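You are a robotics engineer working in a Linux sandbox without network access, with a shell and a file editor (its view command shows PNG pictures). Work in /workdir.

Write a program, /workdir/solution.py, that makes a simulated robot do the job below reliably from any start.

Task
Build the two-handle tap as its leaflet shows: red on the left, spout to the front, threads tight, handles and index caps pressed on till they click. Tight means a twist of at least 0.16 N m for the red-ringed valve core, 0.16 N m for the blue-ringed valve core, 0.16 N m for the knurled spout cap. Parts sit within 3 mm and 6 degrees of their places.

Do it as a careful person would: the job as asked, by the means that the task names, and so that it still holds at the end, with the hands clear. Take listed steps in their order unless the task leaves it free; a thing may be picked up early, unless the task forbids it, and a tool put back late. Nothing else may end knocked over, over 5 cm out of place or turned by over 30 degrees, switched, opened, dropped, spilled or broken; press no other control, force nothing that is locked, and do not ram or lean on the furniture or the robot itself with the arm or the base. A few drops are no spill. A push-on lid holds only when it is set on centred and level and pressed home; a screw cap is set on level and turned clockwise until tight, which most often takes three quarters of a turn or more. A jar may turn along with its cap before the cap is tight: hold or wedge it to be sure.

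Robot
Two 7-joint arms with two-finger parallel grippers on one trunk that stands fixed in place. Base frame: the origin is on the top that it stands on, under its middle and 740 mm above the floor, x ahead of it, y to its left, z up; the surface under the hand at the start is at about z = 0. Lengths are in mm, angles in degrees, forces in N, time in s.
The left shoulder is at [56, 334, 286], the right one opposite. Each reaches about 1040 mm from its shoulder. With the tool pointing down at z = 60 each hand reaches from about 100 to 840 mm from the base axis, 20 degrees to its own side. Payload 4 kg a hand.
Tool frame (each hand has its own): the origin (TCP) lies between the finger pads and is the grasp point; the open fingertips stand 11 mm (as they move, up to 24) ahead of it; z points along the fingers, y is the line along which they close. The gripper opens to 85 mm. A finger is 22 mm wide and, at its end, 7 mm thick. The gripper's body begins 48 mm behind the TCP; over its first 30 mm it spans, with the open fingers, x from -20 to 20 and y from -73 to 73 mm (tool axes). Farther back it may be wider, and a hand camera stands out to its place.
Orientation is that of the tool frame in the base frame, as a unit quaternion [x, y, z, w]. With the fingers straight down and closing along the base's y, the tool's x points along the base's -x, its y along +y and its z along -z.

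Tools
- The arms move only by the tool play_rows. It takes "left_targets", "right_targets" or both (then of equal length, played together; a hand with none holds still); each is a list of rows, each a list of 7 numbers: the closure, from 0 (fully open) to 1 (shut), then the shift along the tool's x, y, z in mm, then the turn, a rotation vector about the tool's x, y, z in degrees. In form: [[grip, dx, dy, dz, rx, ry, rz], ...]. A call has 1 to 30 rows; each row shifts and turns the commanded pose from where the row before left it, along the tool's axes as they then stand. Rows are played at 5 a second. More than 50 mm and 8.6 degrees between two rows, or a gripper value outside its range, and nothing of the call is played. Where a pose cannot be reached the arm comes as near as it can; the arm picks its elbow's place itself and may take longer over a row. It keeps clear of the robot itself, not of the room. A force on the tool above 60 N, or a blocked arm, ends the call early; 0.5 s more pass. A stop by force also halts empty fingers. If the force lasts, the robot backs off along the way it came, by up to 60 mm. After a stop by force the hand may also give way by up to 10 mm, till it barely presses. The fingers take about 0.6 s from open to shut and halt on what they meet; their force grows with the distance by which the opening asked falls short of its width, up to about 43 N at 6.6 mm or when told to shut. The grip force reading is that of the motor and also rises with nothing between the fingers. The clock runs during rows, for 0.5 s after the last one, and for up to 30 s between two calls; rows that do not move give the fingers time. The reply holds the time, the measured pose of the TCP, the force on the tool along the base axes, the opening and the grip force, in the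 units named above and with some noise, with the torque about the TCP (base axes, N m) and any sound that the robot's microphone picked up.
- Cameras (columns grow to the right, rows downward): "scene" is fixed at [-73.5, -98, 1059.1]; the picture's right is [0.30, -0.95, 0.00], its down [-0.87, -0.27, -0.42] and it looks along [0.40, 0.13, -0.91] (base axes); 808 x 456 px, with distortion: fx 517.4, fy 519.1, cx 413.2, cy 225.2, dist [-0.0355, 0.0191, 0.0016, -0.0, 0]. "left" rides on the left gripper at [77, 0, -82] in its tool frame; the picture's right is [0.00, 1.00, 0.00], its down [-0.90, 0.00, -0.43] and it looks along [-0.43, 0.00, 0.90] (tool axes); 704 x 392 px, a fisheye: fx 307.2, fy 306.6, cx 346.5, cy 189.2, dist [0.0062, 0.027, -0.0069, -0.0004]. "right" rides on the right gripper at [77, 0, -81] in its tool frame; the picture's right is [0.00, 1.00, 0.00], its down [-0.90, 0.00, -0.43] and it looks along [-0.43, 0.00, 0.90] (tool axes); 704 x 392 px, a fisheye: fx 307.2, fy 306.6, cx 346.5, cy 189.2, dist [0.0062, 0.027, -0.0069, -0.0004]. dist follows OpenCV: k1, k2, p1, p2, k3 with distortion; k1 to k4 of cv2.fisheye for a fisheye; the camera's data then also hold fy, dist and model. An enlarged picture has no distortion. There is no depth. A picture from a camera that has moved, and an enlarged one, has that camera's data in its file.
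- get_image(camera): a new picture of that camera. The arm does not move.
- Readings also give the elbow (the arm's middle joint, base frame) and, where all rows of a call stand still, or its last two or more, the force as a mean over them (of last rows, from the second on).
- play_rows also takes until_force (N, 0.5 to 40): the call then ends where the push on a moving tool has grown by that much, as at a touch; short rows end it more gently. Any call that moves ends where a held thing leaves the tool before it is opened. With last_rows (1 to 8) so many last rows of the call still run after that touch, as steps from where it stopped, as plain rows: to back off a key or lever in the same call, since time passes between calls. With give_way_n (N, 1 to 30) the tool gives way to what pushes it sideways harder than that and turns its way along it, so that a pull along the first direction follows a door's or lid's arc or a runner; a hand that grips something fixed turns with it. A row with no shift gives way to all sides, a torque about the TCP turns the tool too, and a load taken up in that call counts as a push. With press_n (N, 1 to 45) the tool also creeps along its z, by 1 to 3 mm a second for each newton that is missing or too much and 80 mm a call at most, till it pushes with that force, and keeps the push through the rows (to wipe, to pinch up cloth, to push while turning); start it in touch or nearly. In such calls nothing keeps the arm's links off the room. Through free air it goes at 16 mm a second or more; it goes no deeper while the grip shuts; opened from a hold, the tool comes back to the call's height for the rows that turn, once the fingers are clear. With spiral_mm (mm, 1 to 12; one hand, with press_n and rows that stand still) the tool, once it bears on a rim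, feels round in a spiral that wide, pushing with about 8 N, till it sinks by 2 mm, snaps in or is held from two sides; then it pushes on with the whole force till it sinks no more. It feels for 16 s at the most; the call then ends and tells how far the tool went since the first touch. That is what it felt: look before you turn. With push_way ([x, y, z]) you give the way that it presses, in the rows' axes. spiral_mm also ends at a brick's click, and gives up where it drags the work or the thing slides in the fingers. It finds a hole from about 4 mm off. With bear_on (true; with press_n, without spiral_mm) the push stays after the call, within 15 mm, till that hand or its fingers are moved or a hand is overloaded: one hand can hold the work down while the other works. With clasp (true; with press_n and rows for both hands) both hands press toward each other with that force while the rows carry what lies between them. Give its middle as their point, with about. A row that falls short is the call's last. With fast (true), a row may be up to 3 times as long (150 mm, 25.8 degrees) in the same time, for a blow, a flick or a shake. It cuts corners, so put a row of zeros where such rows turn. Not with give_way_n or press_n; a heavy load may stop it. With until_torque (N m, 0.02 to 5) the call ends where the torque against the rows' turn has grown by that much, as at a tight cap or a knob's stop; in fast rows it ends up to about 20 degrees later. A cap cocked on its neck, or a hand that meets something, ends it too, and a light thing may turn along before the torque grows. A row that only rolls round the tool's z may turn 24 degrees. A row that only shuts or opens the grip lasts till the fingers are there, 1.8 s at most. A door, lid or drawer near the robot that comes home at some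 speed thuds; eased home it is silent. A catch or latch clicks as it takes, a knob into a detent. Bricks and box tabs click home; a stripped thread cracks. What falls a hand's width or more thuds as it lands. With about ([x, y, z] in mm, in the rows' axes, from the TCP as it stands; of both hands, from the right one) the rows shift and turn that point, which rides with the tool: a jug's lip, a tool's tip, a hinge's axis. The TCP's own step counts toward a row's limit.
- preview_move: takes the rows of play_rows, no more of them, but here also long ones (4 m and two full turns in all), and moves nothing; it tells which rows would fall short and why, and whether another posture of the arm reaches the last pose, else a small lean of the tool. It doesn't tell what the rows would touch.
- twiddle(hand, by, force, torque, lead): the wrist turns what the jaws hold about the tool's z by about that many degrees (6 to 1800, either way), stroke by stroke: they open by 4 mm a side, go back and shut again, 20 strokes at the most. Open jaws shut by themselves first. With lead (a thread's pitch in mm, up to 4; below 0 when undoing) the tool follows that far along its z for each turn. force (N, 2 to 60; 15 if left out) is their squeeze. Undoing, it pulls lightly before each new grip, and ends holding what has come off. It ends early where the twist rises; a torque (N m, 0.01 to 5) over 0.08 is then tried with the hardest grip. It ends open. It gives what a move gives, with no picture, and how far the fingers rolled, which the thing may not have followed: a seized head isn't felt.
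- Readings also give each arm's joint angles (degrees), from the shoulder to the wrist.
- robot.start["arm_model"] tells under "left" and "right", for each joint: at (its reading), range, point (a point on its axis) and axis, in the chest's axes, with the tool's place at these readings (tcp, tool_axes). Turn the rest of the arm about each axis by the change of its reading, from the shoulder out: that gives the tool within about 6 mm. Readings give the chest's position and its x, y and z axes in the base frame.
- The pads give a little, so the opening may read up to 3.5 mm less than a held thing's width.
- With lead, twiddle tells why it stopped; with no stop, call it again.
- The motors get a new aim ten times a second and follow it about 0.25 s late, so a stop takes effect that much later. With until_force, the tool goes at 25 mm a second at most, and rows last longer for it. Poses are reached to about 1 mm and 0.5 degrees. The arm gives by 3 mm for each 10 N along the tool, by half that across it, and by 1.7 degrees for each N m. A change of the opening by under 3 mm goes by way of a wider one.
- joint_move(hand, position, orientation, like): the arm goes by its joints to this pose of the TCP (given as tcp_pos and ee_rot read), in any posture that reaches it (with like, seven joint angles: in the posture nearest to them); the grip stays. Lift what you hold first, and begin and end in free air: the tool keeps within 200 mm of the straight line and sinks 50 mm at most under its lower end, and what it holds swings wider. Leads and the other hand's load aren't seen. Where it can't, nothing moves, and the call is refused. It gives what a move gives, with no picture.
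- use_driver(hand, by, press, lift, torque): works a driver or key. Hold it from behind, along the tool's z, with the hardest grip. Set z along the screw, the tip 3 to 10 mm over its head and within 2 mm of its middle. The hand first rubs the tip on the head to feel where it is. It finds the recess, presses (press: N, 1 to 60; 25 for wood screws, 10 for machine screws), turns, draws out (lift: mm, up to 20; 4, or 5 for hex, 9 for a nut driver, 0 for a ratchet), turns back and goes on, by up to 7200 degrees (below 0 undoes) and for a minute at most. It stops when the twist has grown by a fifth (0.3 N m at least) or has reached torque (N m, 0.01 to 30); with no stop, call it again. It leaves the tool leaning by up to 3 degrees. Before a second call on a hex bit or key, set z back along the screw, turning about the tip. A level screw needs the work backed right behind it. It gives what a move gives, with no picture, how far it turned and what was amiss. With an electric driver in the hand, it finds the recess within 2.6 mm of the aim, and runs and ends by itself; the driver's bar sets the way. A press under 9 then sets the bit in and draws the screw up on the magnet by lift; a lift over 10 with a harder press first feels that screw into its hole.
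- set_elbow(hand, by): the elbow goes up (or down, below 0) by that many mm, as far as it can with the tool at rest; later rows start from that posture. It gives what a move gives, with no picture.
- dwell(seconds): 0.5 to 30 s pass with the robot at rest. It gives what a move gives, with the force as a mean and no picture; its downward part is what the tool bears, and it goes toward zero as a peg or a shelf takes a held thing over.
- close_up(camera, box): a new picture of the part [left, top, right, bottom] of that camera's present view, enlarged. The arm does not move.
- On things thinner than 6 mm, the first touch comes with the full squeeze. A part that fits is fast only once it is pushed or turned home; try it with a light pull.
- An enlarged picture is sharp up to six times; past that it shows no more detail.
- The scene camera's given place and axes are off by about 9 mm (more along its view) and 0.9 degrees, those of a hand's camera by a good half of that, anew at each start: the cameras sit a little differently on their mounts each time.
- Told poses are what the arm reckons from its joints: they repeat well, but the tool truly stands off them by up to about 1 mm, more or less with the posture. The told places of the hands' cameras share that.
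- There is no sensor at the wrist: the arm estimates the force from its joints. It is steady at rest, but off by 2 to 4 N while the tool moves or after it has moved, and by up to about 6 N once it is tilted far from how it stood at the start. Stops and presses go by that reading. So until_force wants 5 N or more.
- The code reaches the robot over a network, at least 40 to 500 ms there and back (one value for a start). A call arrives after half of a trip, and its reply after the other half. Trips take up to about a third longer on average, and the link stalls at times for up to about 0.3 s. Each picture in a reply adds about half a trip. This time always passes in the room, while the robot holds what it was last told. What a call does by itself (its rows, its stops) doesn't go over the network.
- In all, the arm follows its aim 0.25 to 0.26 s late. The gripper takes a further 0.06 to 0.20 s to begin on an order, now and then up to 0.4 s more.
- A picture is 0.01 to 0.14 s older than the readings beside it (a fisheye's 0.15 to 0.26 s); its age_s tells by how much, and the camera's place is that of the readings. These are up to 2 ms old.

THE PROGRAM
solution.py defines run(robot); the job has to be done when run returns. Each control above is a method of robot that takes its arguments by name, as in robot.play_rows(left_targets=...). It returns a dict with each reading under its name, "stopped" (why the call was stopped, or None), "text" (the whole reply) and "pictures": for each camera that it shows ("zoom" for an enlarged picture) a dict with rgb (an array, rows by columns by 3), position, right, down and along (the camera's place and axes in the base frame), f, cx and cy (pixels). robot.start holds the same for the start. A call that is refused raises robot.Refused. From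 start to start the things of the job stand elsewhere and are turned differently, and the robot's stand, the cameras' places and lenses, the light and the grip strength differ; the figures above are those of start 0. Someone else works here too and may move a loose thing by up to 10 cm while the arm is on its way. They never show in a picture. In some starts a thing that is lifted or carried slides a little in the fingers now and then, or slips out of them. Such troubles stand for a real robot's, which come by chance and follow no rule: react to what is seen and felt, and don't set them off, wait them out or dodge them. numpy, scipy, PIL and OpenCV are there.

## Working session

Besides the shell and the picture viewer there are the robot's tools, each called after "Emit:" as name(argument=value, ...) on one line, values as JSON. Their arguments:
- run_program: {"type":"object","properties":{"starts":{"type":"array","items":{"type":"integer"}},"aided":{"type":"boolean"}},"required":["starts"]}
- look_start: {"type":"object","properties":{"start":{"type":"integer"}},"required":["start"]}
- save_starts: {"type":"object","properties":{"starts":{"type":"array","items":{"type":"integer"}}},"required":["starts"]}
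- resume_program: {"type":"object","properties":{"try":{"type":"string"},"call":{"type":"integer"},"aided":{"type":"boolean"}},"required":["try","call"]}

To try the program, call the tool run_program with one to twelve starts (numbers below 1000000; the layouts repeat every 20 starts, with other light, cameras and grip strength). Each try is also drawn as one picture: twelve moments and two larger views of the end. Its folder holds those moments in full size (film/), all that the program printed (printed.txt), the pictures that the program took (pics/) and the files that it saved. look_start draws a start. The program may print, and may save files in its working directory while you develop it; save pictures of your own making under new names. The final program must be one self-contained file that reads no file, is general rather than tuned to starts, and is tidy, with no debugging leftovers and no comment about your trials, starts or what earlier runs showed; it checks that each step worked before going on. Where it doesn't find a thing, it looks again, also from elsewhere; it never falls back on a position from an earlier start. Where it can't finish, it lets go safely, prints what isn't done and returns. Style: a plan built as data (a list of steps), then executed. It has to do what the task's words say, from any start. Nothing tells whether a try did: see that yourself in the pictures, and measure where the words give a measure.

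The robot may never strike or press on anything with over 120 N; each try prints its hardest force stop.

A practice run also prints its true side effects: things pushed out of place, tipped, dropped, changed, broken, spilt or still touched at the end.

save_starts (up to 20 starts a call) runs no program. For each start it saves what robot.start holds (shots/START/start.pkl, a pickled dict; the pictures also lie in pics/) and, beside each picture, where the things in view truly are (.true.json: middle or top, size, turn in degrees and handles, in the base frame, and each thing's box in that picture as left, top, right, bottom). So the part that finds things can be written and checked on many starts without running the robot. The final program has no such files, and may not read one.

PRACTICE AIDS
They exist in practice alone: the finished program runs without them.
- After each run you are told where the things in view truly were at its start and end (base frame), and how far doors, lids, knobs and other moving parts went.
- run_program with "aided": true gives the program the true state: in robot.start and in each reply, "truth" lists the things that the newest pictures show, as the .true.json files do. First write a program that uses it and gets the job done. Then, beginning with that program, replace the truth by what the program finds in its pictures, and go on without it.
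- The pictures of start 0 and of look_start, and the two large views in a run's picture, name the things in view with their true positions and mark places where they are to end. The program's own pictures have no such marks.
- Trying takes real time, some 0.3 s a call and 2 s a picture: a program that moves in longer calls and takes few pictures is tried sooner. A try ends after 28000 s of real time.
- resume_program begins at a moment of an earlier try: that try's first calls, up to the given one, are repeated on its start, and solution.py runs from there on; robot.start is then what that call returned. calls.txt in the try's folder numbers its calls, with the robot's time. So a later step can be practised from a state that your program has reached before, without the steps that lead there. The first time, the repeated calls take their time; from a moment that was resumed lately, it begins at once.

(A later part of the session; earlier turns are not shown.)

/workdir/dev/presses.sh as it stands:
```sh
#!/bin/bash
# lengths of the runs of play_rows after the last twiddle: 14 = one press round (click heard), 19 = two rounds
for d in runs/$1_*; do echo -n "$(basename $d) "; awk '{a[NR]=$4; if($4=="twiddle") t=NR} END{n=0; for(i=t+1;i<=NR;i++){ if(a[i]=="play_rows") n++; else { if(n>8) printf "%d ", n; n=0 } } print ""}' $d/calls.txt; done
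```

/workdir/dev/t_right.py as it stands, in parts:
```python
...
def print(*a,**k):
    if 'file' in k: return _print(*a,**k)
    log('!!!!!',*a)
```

View /workdir/runs/036_start427/film.png

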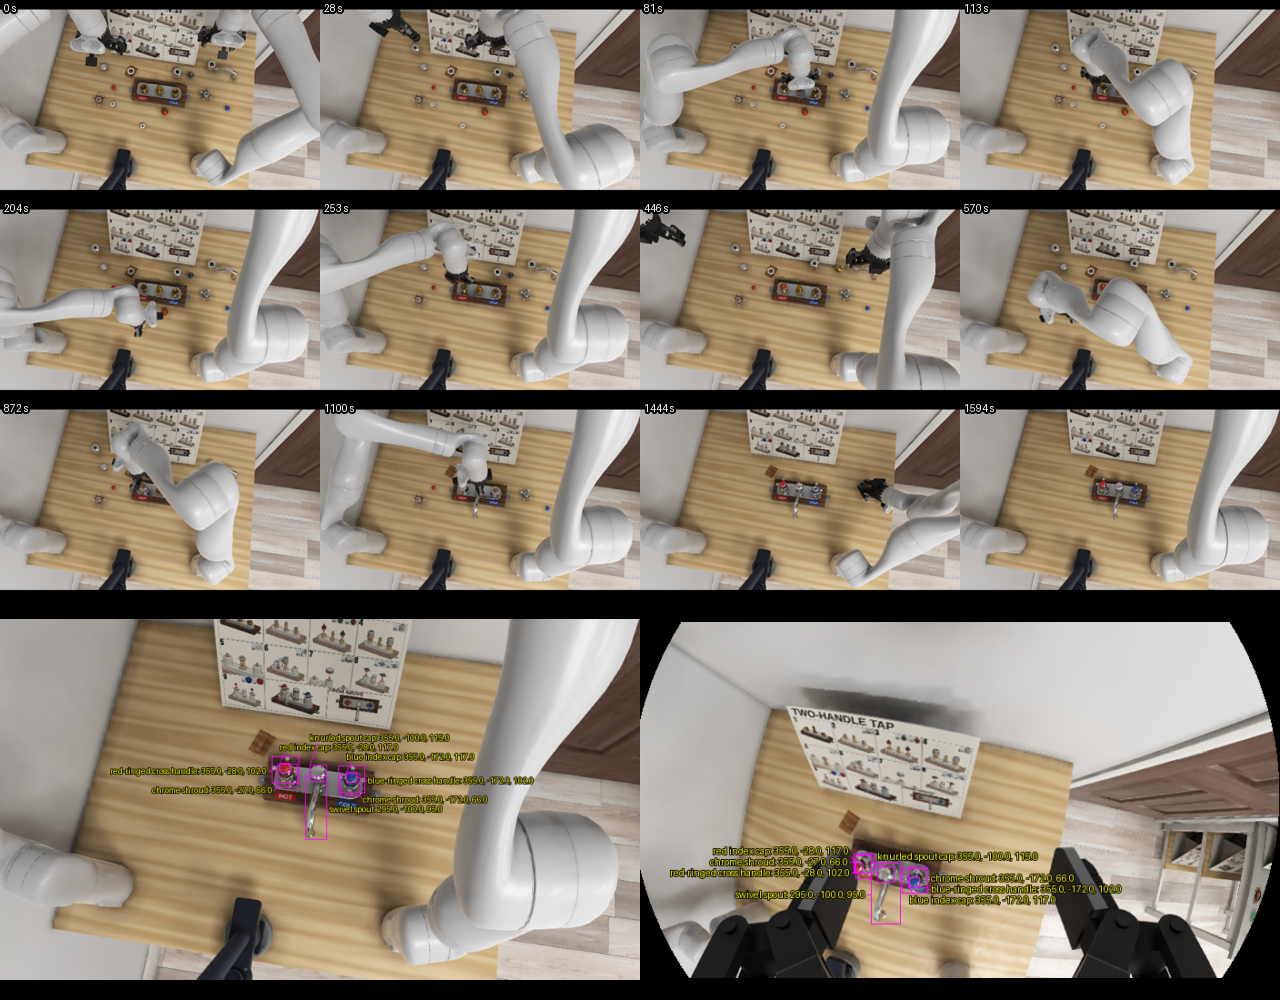

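Emit:
run_program(starts=[430,431,432,433,434,435,436,437,438,439])

```text
start 430: the program ran to its end; ended at 1228 s after 391 calls; force stops 0; side effects: none; picture: runs/037_start430/film.png
truly, at the start (base frame, mm): valve seat middle [249.0, -59.0, 7.0], turned -119.0 degrees; chrome shroud middle [197.0, -183.0, 22.0], turned 160.0 degrees; valve seat middle [430.0, -249.0, 7.0], turned -73.0 degrees; chrome shroud middle [203.0, -288.0, 22.0], turned -57.0 degrees; slide ring middle [473.0, 67.0, 10.0], turned -87.0 degrees; swivel spout middle [450.0, -408.0, 40.0], turned 21.0 degrees; red-ringed valve core middle [285.0, 145.0, 23.0], turned -172.0 degrees; red-ringed cross handle middle [353.0, 247.0, 12.0], turned -71.0 degrees; red index cap middle [217.0, 239.0, 8.0], turned 90.0 degrees; blue-ringed valve core middle [274.0, -269.0, 23.0], turned 16.0 degrees; blue-ringed cross handle middle [345.0, -383.0, 12.0], turned -67.0 degrees; blue index cap middle [275.0, -488.0, 8.0], turned -56.0 degrees; knurled spout cap middle [481.0, 253.0, 10.0], turned 78.0 degrees; two-handle tap leaflet middle [633.0, -13.0, 133.0], turned -90.0 degrees; ring rest middle [473.0, 67.0, 4.0], turned -87.0 degrees
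truly, at the end (base frame, mm): valve seat middle [355.0, -28.0, 51.0], turned -130.0 degrees; chrome shroud middle [355.0, -28.0, 66.0], turned 152.0 degrees; valve seat middle [355.0, -172.0, 51.0], turned -55.0 degrees; chrome shroud middle [355.0, -172.0, 66.0], turned 15.0 degrees; slide ring middle [355.0, -100.0, 55.0], turned -89.0 degrees; swivel spout middle [295.0, -100.0, 95.0], turned -90.0 degrees; red-ringed valve core middle [355.0, -28.0, 81.0], turned 173.0 degrees; red-ringed cross handle middle [355.0, -28.0, 102.0], turned -90.0 degrees; red index cap middle [355.0, -28.0, 117.0], turned 60.0 degrees; blue-ringed valve core middle [355.0, -172.0, 81.0], turned 34.0 degrees; blue-ringed cross handle middle [355.0, -172.0, 102.0], turned 0.0 degrees; blue index cap middle [355.0, -172.0, 117.0], turned 5.0 degrees; knurled spout cap middle [355.0, -100.0, 115.0], turned 37.0 degrees
Trouble while trying to put a seat into the right cup: the valve seat is not where it was
The tap is built.

start 431: the program ran to its end; ended at 1155 s after 411 calls; force stops 0; side effects: none; picture: runs/037_start431/film.png
truly, at the start (base frame, mm): valve seat middle [283.0, 290.0, 7.0], turned -165.0 degrees; chrome shroud middle [282.0, 217.0, 22.0], turned -102.0 degrees; valve seat middle [189.0, -400.0, 7.0], turned 126.0 degrees; chrome shroud middle [242.0, -235.0, 22.0], turned 9.0 degrees; slide ring middle [402.0, 166.0, 10.0], turned -86.0 degrees; swivel spout middle [381.0, -296.0, 40.0], turned -4.0 degrees; red-ringed valve core middle [170.0, 390.0, 23.0], turned 61.0 degrees; red-ringed cross handle middle [185.0, 173.0, 12.0], turned 0.0 degrees; red index cap middle [166.0, 252.0, 8.0], turned -110.0 degrees; blue-ringed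 valve core middle [156.0, -217.0, 23.0], turned -93.0 degrees; blue-ringed cross handle middle [265.0, -317.0, 12.0], turned -118.0 degrees; blue index cap middle [196.0, -458.0, 8.0], turned -129.0 degrees; knurled spout cap middle [297.0, 150.0, 10.0], turned -76.0 degrees; two-handle tap leaflet middle [554.0, -120.0, 133.0], turned -90.0 degrees; ring rest middle [402.0, 166.0, 4.0], turned -86.0 degrees
truly, at the end (base frame, mm): valve seat middle [305.0, 22.0, 51.0], turned 176.0 degrees; chrome shroud middle [306.0, 22.0, 66.0], turned -123.0 degrees; valve seat middle [304.0, -122.0, 51.0], turned -162.0 degrees; chrome shroud middle [305.0, -122.0, 66.0], turned -13.0 degrees; slide ring middle [305.0, -50.0, 55.0], turned -165.0 degrees; swivel spout middle [245.0, -50.0, 95.0], turned -90.0 degrees; red-ringed valve core middle [305.0, 22.0, 81.0], turned 45.0 degrees; red-ringed cross handle middle [305.0, 22.0, 102.0], turned 0.0 degrees; red index cap middle [305.0, 22.0, 117.0], turned -125.0 degrees; blue-ringed valve core middle [305.0, -122.0, 81.0], turned -57.0 degrees; blue-ringed cross handle middle [305.0, -122.0, 102.0], turned -90.0 degrees; blue index cap middle [305.0, -122.0, 117.0], turned -64.0 degrees; knurled spout cap middle [305.0, -50.0, 115.0], turned -88.0 degrees
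The tap is built.

start 432: the program ran to its end; ended at 1289 s after 400 calls; force stops 0; side effects: none; picture: runs/037_start432/film.png
truly, at the start (base frame, mm): valve seat middle [401.0, 328.0, 7.0], turned 115.0 degrees; chrome shroud middle [171.0, 133.0, 22.0], turned -47.0 degrees; valve seat middle [252.0, -379.0, 7.0], turned 9.0 degrees; chrome shroud middle [173.0, 62.0, 22.0], turned -84.0 degrees; slide ring middle [316.0, 238.0, 10.0], turned -119.0 degrees; swivel spout middle [405.0, -245.0, 40.0], turned -1.0 degrees; red-ringed valve core middle [231.0, 528.0, 23.0], turned 38.0 degrees; red-ringed cross handle middle [341.0, 400.0, 12.0], turned -71.0 degrees; red index cap middle [274.0, 379.0, 8.0], turned 46.0 degrees; blue-ringed valve core middle [0.0, -214.0, 23.0], turned 120.0 degrees; blue-ringed cross handle middle [255.0, -215.0, 12.0], turned 152.0 degrees; blue index cap middle [134.0, -325.0, 8.0], turned -51.0 degrees; knurled spout cap middle [424.0, 389.0, 10.0], turned -105.0 degrees; two-handle tap leaflet middle [553.0, 87.0, 133.0], turned -94.0 degrees; ring rest middle [316.0, 238.0, 4.0], turned -119.0 degrees
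truly, at the end (base frame, mm): valve seat middle [305.0, 122.0, 51.0], turned 104.0 degrees; chrome shroud middle [305.0, 123.0, 66.0], turned -62.0 degrees; valve seat middle [305.0, -22.0, 51.0], turned 83.0 degrees; chrome shroud middle [305.0, -22.0, 66.0], turned -106.0 degrees; slide ring middle [305.0, 50.0, 55.0], turned -89.0 degrees; swivel spout middle [245.0, 50.0, 95.0], turned -90.0 degrees; red-ringed valve core middle [305.0, 122.0, 81.0], turned -31.0 degrees; red-ringed cross handle middle [305.0, 122.0, 102.0], turned -90.0 degrees; red index cap middle [305.0, 122.0, 117.0], turned 53.0 degrees; blue-ringed cross handle middle [305.0, -22.0, 102.0], turned 180.0 degrees; blue index cap middle [305.0, -22.0, 117.0], turned -21.0 degrees; knurled spout cap middle [305.0, 50.0, 115.0], turned -157.0 degrees
The tap is built.

start 433: the program ran to its end; ended at 1129 s after 402 calls; force stops 0; side effects: none; picture: runs/037_start433/film.png
truly, at the start (base frame, mm): valve seat middle [249.0, -110.0, 7.0], turned 117.0 degrees; chrome shroud middle [427.0, 270.0, 22.0], turned -68.0 degrees; valve seat middle [240.0, -448.0, 7.0], turned -18.0 degrees; chrome shroud middle [162.0, -206.0, 22.0], turned -158.0 degrees; slide ring middle [402.0, 172.0, 10.0], turned -82.0 degrees; swivel spout middle [467.0, -400.0, 40.0], turned -14.0 degrees; red-ringed valve core middle [203.0, -36.0, 23.0], turned -32.0 degrees; red-ringed cross handle middle [301.0, 156.0, 12.0], turned -108.0 degrees; red index cap middle [175.0, 241.0, 8.0], turned 39.0 degrees; blue-ringed valve core middle [398.0, -269.0, 23.0], turned 34.0 degrees; blue-ringed cross handle middle [347.0, -467.0, 12.0], turned -21.0 degrees; blue index cap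 middle [253.0, -510.0, 8.0], turned 104.0 degrees; knurled spout cap middle [518.0, 191.0, 10.0], turned -19.0 degrees; two-handle tap leaflet middle [625.0, -115.0, 133.0], turned -92.0 degrees; ring rest middle [402.0, 172.0, 4.0], turned -82.0 degrees
truly, at the end (base frame, mm): valve seat middle [354.0, -28.0, 51.0], turned 94.0 degrees; chrome shroud middle [355.0, -173.0, 66.0], turned -111.0 degrees; valve seat middle [356.0, -172.0, 51.0], turned 21.0 degrees; chrome shroud middle [355.0, -28.0, 66.0], turned -128.0 degrees; slide ring middle [355.0, -100.0, 55.0], turned -73.0 degrees; swivel spout middle [295.0, -100.0, 95.0], turned -90.0 degrees; red-ringed valve core middle [355.0, -28.0, 81.0], turned 1.0 degrees; red-ringed cross handle middle [355.0, -28.0, 102.0], turned -90.0 degrees; red index cap middle [355.0, -28.0, 117.0], turned 6.0 degrees; blue-ringed valve core middle [355.0, -172.0, 81.0], turned 58.0 degrees; blue-ringed cross handle middle [355.0, -172.0, 102.0], turned 90.0 degrees; blue index cap middle [355.0, -172.0, 118.0], turned 176.0 degrees; knurled spout cap middle [355.0, -100.0, 115.0], turned -52.0 degrees
Trouble while trying to screw in the red core: the red-ringed valve core is not where it was
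The tap is built.

start 434: the program ran to its end; ended at 1492 s after 520 calls; force stops 0; side effects: none; picture: runs/037_start434/film.png
truly, at the start (base frame, mm): valve seat middle [538.0, 410.0, 7.0], turned -131.0 degrees; chrome shroud middle [269.0, 131.0, 22.0], turned -10.0 degrees; valve seat middle [371.0, -134.0, 7.0], turned 144.0 degrees; chrome shroud middle [225.0, -39.0, 22.0], turned 167.0 degrees; slide ring middle [422.0, 220.0, 10.0], turned -87.0 degrees; swivel spout middle [512.0, -265.0, 40.0], turned -154.0 degrees; red-ringed valve core middle [448.0, 14.0, 23.0], turned -111.0 degrees; red-ringed cross handle middle [377.0, 349.0, 12.0], turned -59.0 degrees; red index cap middle [159.0, 344.0, 8.0], turned -152.0 degrees; blue-ringed valve core middle [448.0, -137.0, 23.0], turned 117.0 degrees; blue-ringed cross handle middle [341.0, -222.0, 12.0], turned -119.0 degrees; blue index cap middle [310.0, -289.0, 8.0], turned -79.0 degrees; knurled spout cap middle [576.0, 321.0, 10.0], turned -78.0 degrees; ring rest middle [422.0, 220.0, 4.0], turned -87.0 degrees; two-handle tap leaflet middle [616.0, 57.0, 133.0], turned -90.0 degrees
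truly, at the end (base frame, mm): valve seat middle [355.0, -22.0, 51.0], turned 160.0 degrees; chrome shroud middle [356.0, 122.0, 66.0], turned -12.0 degrees; valve seat middle [355.0, 122.0, 51.0], turned 161.0 degrees; chrome shroud middle [356.0, -22.0, 66.0], turned -175.0 degrees; slide ring middle [355.0, 50.0, 55.0], turned -118.0 degrees; swivel spout middle [295.0, 50.0, 95.0], turned -90.0 degrees; red-ringed valve core middle [355.0, 122.0, 81.0], turned 168.0 degrees; red-ringed cross handle middle [355.0, 122.0, 102.0], turned -90.0 degrees; red index cap middle [355.0, 122.0, 117.0], turned 98.0 degrees; blue-ringed valve core middle [355.0, -22.0, 81.0], turned 134.0 degrees; blue-ringed cross handle middle [355.0, -22.0, 102.0], turned -90.0 degrees; blue index cap middle [355.0, -22.0, 117.0], turned -64.0 degrees; knurled spout cap middle [355.0, 50.0, 115.0], turned -64.0 degrees
Trouble while trying to screw in the red core: the left hand did not arrive: stopped (left hand): the held thing left the tool; the commanded pose is now the measured one
Trouble while trying to press in the red index cap: the left hand did not arrive: stopped (left hand): the held thing left the tool; the commanded pose is now the measured one
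The tap is built.

start 435: the program ran to its end; ended at 1408 s after 515 calls; force stops 0; side effects: none; picture: runs/037_start435/film.png
truly, at the start (base frame, mm): valve seat middle [137.0, 157.0, 7.0], turned 25.0 degrees; chrome shroud middle [194.0, 67.0, 22.0], turned -123.0 degrees; valve seat middle [235.0, -143.0, 7.0], turned -18.0 degrees; chrome shroud middle [226.0, -327.0, 22.0], turned 36.0 degrees; slide ring middle [444.0, 247.0, 10.0], turned -67.0 degrees; swivel spout middle [437.0, -189.0, 40.0], turned -5.0 degrees; red-ringed valve core middle [236.0, 381.0, 23.0], turned -104.0 degrees; red-ringed cross handle middle [393.0, 340.0, 12.0], turned -155.0 degrees; red index cap middle [305.0, 224.0, 8.0], turned 171.0 degrees; blue-ringed valve core middle [505.0, -317.0, 23.0], turned -8.0 degrees; blue-ringed cross handle middle [320.0, -293.0, 12.0], turned 7.0 degrees; blue index cap middle [175.0, -265.0, 8.0], turned 78.0 degrees; knurled spout cap middle [371.0, 232.0, 10.0], turned 54.0 degrees; ring rest middle [444.0, 247.0, 4.0], turned -67.0 degrees; two-handle tap leaflet middle [603.0, 15.0, 133.0], turned -88.0 degrees
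truly, at the end (base frame, mm): valve seat middle [355.0, 73.0, 51.0], turned 3.0 degrees; chrome shroud middle [355.0, 72.0, 66.0], turned -179.0 degrees; valve seat middle [355.0, -71.0, 51.0], turned -18.0 degrees; chrome shroud middle [355.0, -72.0, 66.0], turned 28.0 degrees; slide ring middle [355.0, 0.0, 55.0], turned -113.0 degrees; swivel spout middle [295.0, -1.0, 95.0], turned -89.0 degrees; red-ringed valve core middle [355.0, 72.0, 81.0], turned -149.0 degrees; red-ringed cross handle middle [355.0, 72.0, 102.0], turned 0.0 degrees; red index cap middle [355.0, 72.0, 117.0], turned 156.0 degrees; blue-ringed valve core middle [355.0, -72.0, 81.0], turned 33.0 degrees; blue-ringed cross handle middle [355.0, -72.0, 102.0], turned 0.0 degrees; blue index cap middle [355.0, -72.0, 117.0], turned 94.0 degrees; knurled spout cap middle [355.0, 0.0, 115.0], turned 22.0 degrees
Trouble while trying to put on the left shroud: the right hand did not arrive: stopped (right hand): the held thing left the tool; the commanded pose is now the measured one
Trouble while trying to press on the red handle: the red-ringed cross handle is not rightly between the fingers
Trouble while trying to press on the blue handle: the right hand did not arrive: stopped in row 6 (right hand): the held thing left the tool; the commanded pose is now the measured one
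The tap is built.

start 436: the program ran to its end; ended at 1064 s after 367 calls; force stops 0; side effects: none; picture: runs/037_start436/film.png
truly, at the start (base frame, mm): valve seat middle [239.0, 106.0, 7.0], turned 38.0 degrees; chrome shroud middle [219.0, -56.0, 22.0], turned 155.0 degrees; valve seat middle [201.0, -298.0, 7.0], turned -50.0 degrees; chrome shroud middle [144.0, 54.0, 22.0], turned 75.0 degrees; slide ring middle [437.0, 212.0, 10.0], turned -92.0 degrees; swivel spout middle [434.0, -189.0, 40.0], turned -5.0 degrees; red-ringed valve core middle [191.0, 305.0, 23.0], turned -116.0 degrees; red-ringed cross handle middle [288.0, 223.0, 12.0], turned -64.0 degrees; red index cap middle [256.0, 306.0, 8.0], turned -90.0 degrees; blue-ringed valve core middle [335.0, -398.0, 23.0], turned -15.0 degrees; blue-ringed cross handle middle [292.0, -179.0, 12.0], turned -38.0 degrees; blue index cap middle [386.0, -313.0, 8.0], turned -17.0 degrees; knurled spout cap middle [423.0, 295.0, 10.0], turned -43.0 degrees; two-handle tap leaflet middle [596.0, -18.0, 133.0], turned -91.0 degrees; ring rest middle [437.0, 212.0, 4.0], turned -92.0 degrees
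truly, at the end (base frame, mm): valve seat middle [355.0, 72.0, 51.0], turned 95.0 degrees; chrome shroud middle [356.0, 73.0, 66.0], turned 170.0 degrees; valve seat middle [355.0, -72.0, 51.0], turned -14.0 degrees; chrome shroud middle [356.0, -72.0, 66.0], turned 51.0 degrees; slide ring middle [356.0, 0.0, 55.0], turned -61.0 degrees; swivel spout middle [295.0, 0.0, 95.0], turned -90.0 degrees; red-ringed valve core middle [355.0, 72.0, 81.0], turned -155.0 degrees; red-ringed cross handle middle [355.0, 72.0, 102.0], turned -90.0 degrees; red index cap middle [355.0, 72.0, 117.0], turned -106.0 degrees; blue-ringed valve core middle [355.0, -72.0, 81.0], turned 40.0 degrees; blue-ringed cross handle middle [355.0, -72.0, 102.0], turned 0.0 degrees; blue index cap middle [355.0, -72.0, 117.0], turned 28.0 degrees; knurled spout cap middle [355.0, 0.0, 115.0], turned -90.0 degrees
The tap is built.

start 437: the program ran to its end; ended at 1230 s after 392 calls; force stops 0; side effects: none; picture: runs/037_start437/film.png
truly, at the start (base frame, mm): valve seat middle [247.0, 86.0, 7.0], turned -80.0 degrees; chrome shroud middle [455.0, -2.0, 22.0], turned 65.0 degrees; valve seat middle [242.0, -338.0, 7.0], turned 174.0 degrees; chrome shroud middle [263.0, -210.0, 22.0], turned 170.0 degrees; slide ring middle [427.0, 139.0, 10.0], turned -69.0 degrees; swivel spout middle [474.0, -355.0, 40.0], turned -4.0 degrees; red-ringed valve core middle [575.0, 263.0, 23.0], turned 87.0 degrees; red-ringed cross handle middle [340.0, 212.0, 12.0], turned -72.0 degrees; red index cap middle [327.0, 290.0, 8.0], turned 160.0 degrees; blue-ringed valve core middle [228.0, -84.0, 23.0], turned -98.0 degrees; blue-ringed cross handle middle [349.0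, -300.0, 12.0], turned -16.0 degrees; blue index cap middle [281.0, -379.0, 8.0], turned -97.0 degrees; knurled spout cap middle [461.0, 219.0, 10.0], turned -177.0 degrees; two-handle tap leaflet middle [615.0, -79.0, 133.0], turned -91.0 degrees; ring rest middle [427.0, 139.0, 4.0], turned -69.0 degrees
truly, at the end (base frame, mm): valve seat middle [355.0, -28.0, 51.0], turned -110.0 degrees; chrome shroud middle [355.0, -28.0, 66.0], turned 64.0 degrees; valve seat middle [354.0, -172.0, 51.0], turned -161.0 degrees; chrome shroud middle [356.0, -172.0, 66.0], turned 159.0 degrees; slide ring middle [355.0, -100.0, 55.0], turned -86.0 degrees; swivel spout middle [295.0, -100.0, 95.0], turned -90.0 degrees; red-ringed valve core middle [355.0, -28.0, 81.0], turned 44.0 degrees; red-ringed cross handle middle [355.0, -28.0, 102.0], turned -90.0 degrees; red index cap middle [355.0, -28.0, 117.0], turned 115.0 degrees; blue-ringed valve core middle [355.0, -172.0, 81.0], turned -85.0 degrees; blue-ringed cross handle middle [355.0, -172.0, 102.0], turned 0.0 degrees; blue index cap middle [355.0, -172.0, 117.0], turned -54.0 degrees; knurled spout cap middle [355.0, -100.0, 115.0], turned 138.0 degrees
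Trouble while trying to screw in the red core: the red-ringed valve core is not where it was
The tap is built.

start 438: the program ran to its end; ended at 1466 s after 512 calls; force stops 0; side effects: none; picture: runs/037_start438/film.png
truly, at the start (base frame, mm): valve seat middle [400.0, 259.0, 7.0], turned -36.0 degrees; chrome shroud middle [154.0, -2.0, 22.0], turned -156.0 degrees; valve seat middle [189.0, -274.0, 7.0], turned 133.0 degrees; chrome shroud middle [63.0, -137.0, 22.0], turned -84.0 degrees; slide ring middle [360.0, 95.0, 10.0], turned -84.0 degrees; swivel spout middle [355.0, -359.0, 40.0], turned 0.0 degrees; red-ringed valve core middle [499.0, 262.0, 23.0], turned -26.0 degrees; red-ringed cross handle middle [266.0, 188.0, 12.0], turned -91.0 degrees; red index cap middle [128.0, 255.0, 8.0], turned 100.0 degrees; blue-ringed valve core middle [348.0, -248.0, 23.0], turned 24.0 degrees; blue-ringed cross handle middle [233.0, -398.0, 12.0], turned 14.0 degrees; blue index cap middle [257.0, -484.0, 8.0], turned -85.0 degrees; knurled spout cap middle [244.0, 80.0, 10.0], turned -75.0 degrees; two-handle tap leaflet middle [511.0, -166.0, 133.0], turned -85.0 degrees; ring rest middle [360.0, 95.0, 4.0], turned -84.0 degrees
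truly, at the end (base frame, mm): valve seat middle [254.0, -172.0, 51.0], turned -91.0 degrees; chrome shroud middle [256.0, -28.0, 66.0], turned -156.0 degrees; valve seat middle [255.0, -28.0, 51.0], turned 139.0 degrees; chrome shroud middle [255.0, -172.0, 66.0], turned -44.0 degrees; slide ring middle [255.0, -100.0, 55.0], turned -102.0 degrees; swivel spout middle [195.0, -101.0, 95.0], turned -89.0 degrees; red-ringed valve core middle [255.0, -28.0, 81.0], turned -95.0 degrees; red-ringed cross handle middle [255.0, -28.0, 102.0], turned -90.0 degrees; red index cap middle [255.0, -28.0, 117.0], turned 68.0 degrees; blue-ringed valve core middle [255.0, -172.0, 81.0], turned 45.0 degrees; blue-ringed cross handle middle [255.0, -172.0, 102.0], turned 90.0 degrees; blue index cap middle [255.0, -172.0, 117.0], turned -10.0 degrees; knurled spout cap middle [255.0, -100.0, 115.0], turned -91.0 degrees
Trouble while trying to screw in the red core: the red-ringed valve core is not rightly between the fingers
Trouble while trying to put on the right shroud: the chrome shroud is not rightly between the fingers
The tap is built.

start 439: the program ran to its end; ended at 1600 s after 513 calls; force stops 0; side effects: none; picture: runs/037_start439/film.png
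truly, at the start (base frame, mm): valve seat middle [58.0, 62.0, 7.0], turned 18.0 degrees; chrome shroud middle [169.0, 465.0, 22.0], turned 155.0 degrees; valve seat middle [300.0, -189.0, 7.0], turned 146.0 degrees; chrome shroud middle [5.0, -116.0, 22.0], turned -12.0 degrees; slide ring middle [308.0, 263.0, 10.0], turned -99.0 degrees; swivel spout middle [355.0, -259.0, 40.0], turned 0.0 degrees; red-ringed valve core middle [345.0, -16.0, 23.0], turned 52.0 degrees; red-ringed cross handle middle [281.0, 378.0, 12.0], turned -79.0 degrees; red index cap middle [208.0, 302.0, 8.0], turned 54.0 degrees; blue-ringed valve core middle [189.0, 18.0, 23.0], turned 65.0 degrees; blue-ringed cross handle middle [157.0, -199.0, 12.0], turned 76.0 degrees; blue index cap middle [267.0, -384.0, 8.0], turned 33.0 degrees; knurled spout cap middle [452.0, 248.0, 10.0], turned 72.0 degrees; two-handle tap leaflet middle [502.0, -17.0, 133.0], turned -87.0 degrees; ring rest middle [308.0, 263.0, 4.0], turned -99.0 degrees
truly, at the end (base frame, mm): valve seat middle [255.0, 71.0, 51.0], turned -14.0 degrees; chrome shroud middle [255.0, -72.0, 66.0], turned 82.0 degrees; valve seat middle [255.0, -71.0, 51.0], turned 172.0 degrees; chrome shroud middle [255.0, 72.0, 66.0], turned 14.0 degrees; slide ring middle [255.0, 0.0, 55.0], turned -111.0 degrees; swivel spout middle [195.0, 0.0, 95.0], turned -90.0 degrees; red-ringed valve core middle [255.0, 72.0, 81.0], turned 75.0 degrees; red-ringed cross handle middle [255.0, 72.0, 102.0], turned -90.0 degrees; red index cap middle [255.0, 72.0, 117.0], turned -18.0 degrees; blue-ringed valve core middle [255.0, -72.0, 81.0], turned 117.0 degrees; blue-ringed cross handle middle [255.0, -72.0, 102.0], turned 90.0 degrees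; blue index cap middle [255.0, -72.0, 117.0], turned 63.0 degrees; knurled spout cap middle [255.0, 0.0, 115.0], turned 72.0 degrees
Trouble while trying to screw in the red core: the red-ringed valve core is not where it was
Trouble while trying to put on the left shroud: the chrome shroud is not rightly between the fingers
The tap is built.
```

```bash
cd /workdir && cmp solution.py old/solution_run036.py && echo same && python -c "import ast;ast.parse(open('solution.py').read());print('parses')" && wc -l solution.py && grep -nE "open\(|truth|imwrite|pickle|start ?[0-9]|np\.load" solution.py; dev/presses.sh 037
```

```text
same
parses
2073 solution.py
1318:def in_the_open(bench, hand_body, view, parts):
1376:        for part in in_the_open(bench, shot.body, shot.view, spot_parts(shot.view, kinds)):
037_start430 14 13 14 14 
037_start431 14 14 14 13 
037_start432 13 14 14 14 
037_start433 14 13 14 13 
037_start434 13 14 13 14 
037_start435 14 14 14 14 
037_start436 14 14 14 14 
037_start437 14 13 14 13 
037_start438 14 13 13 13 
037_start439 13 14 13 13 
```

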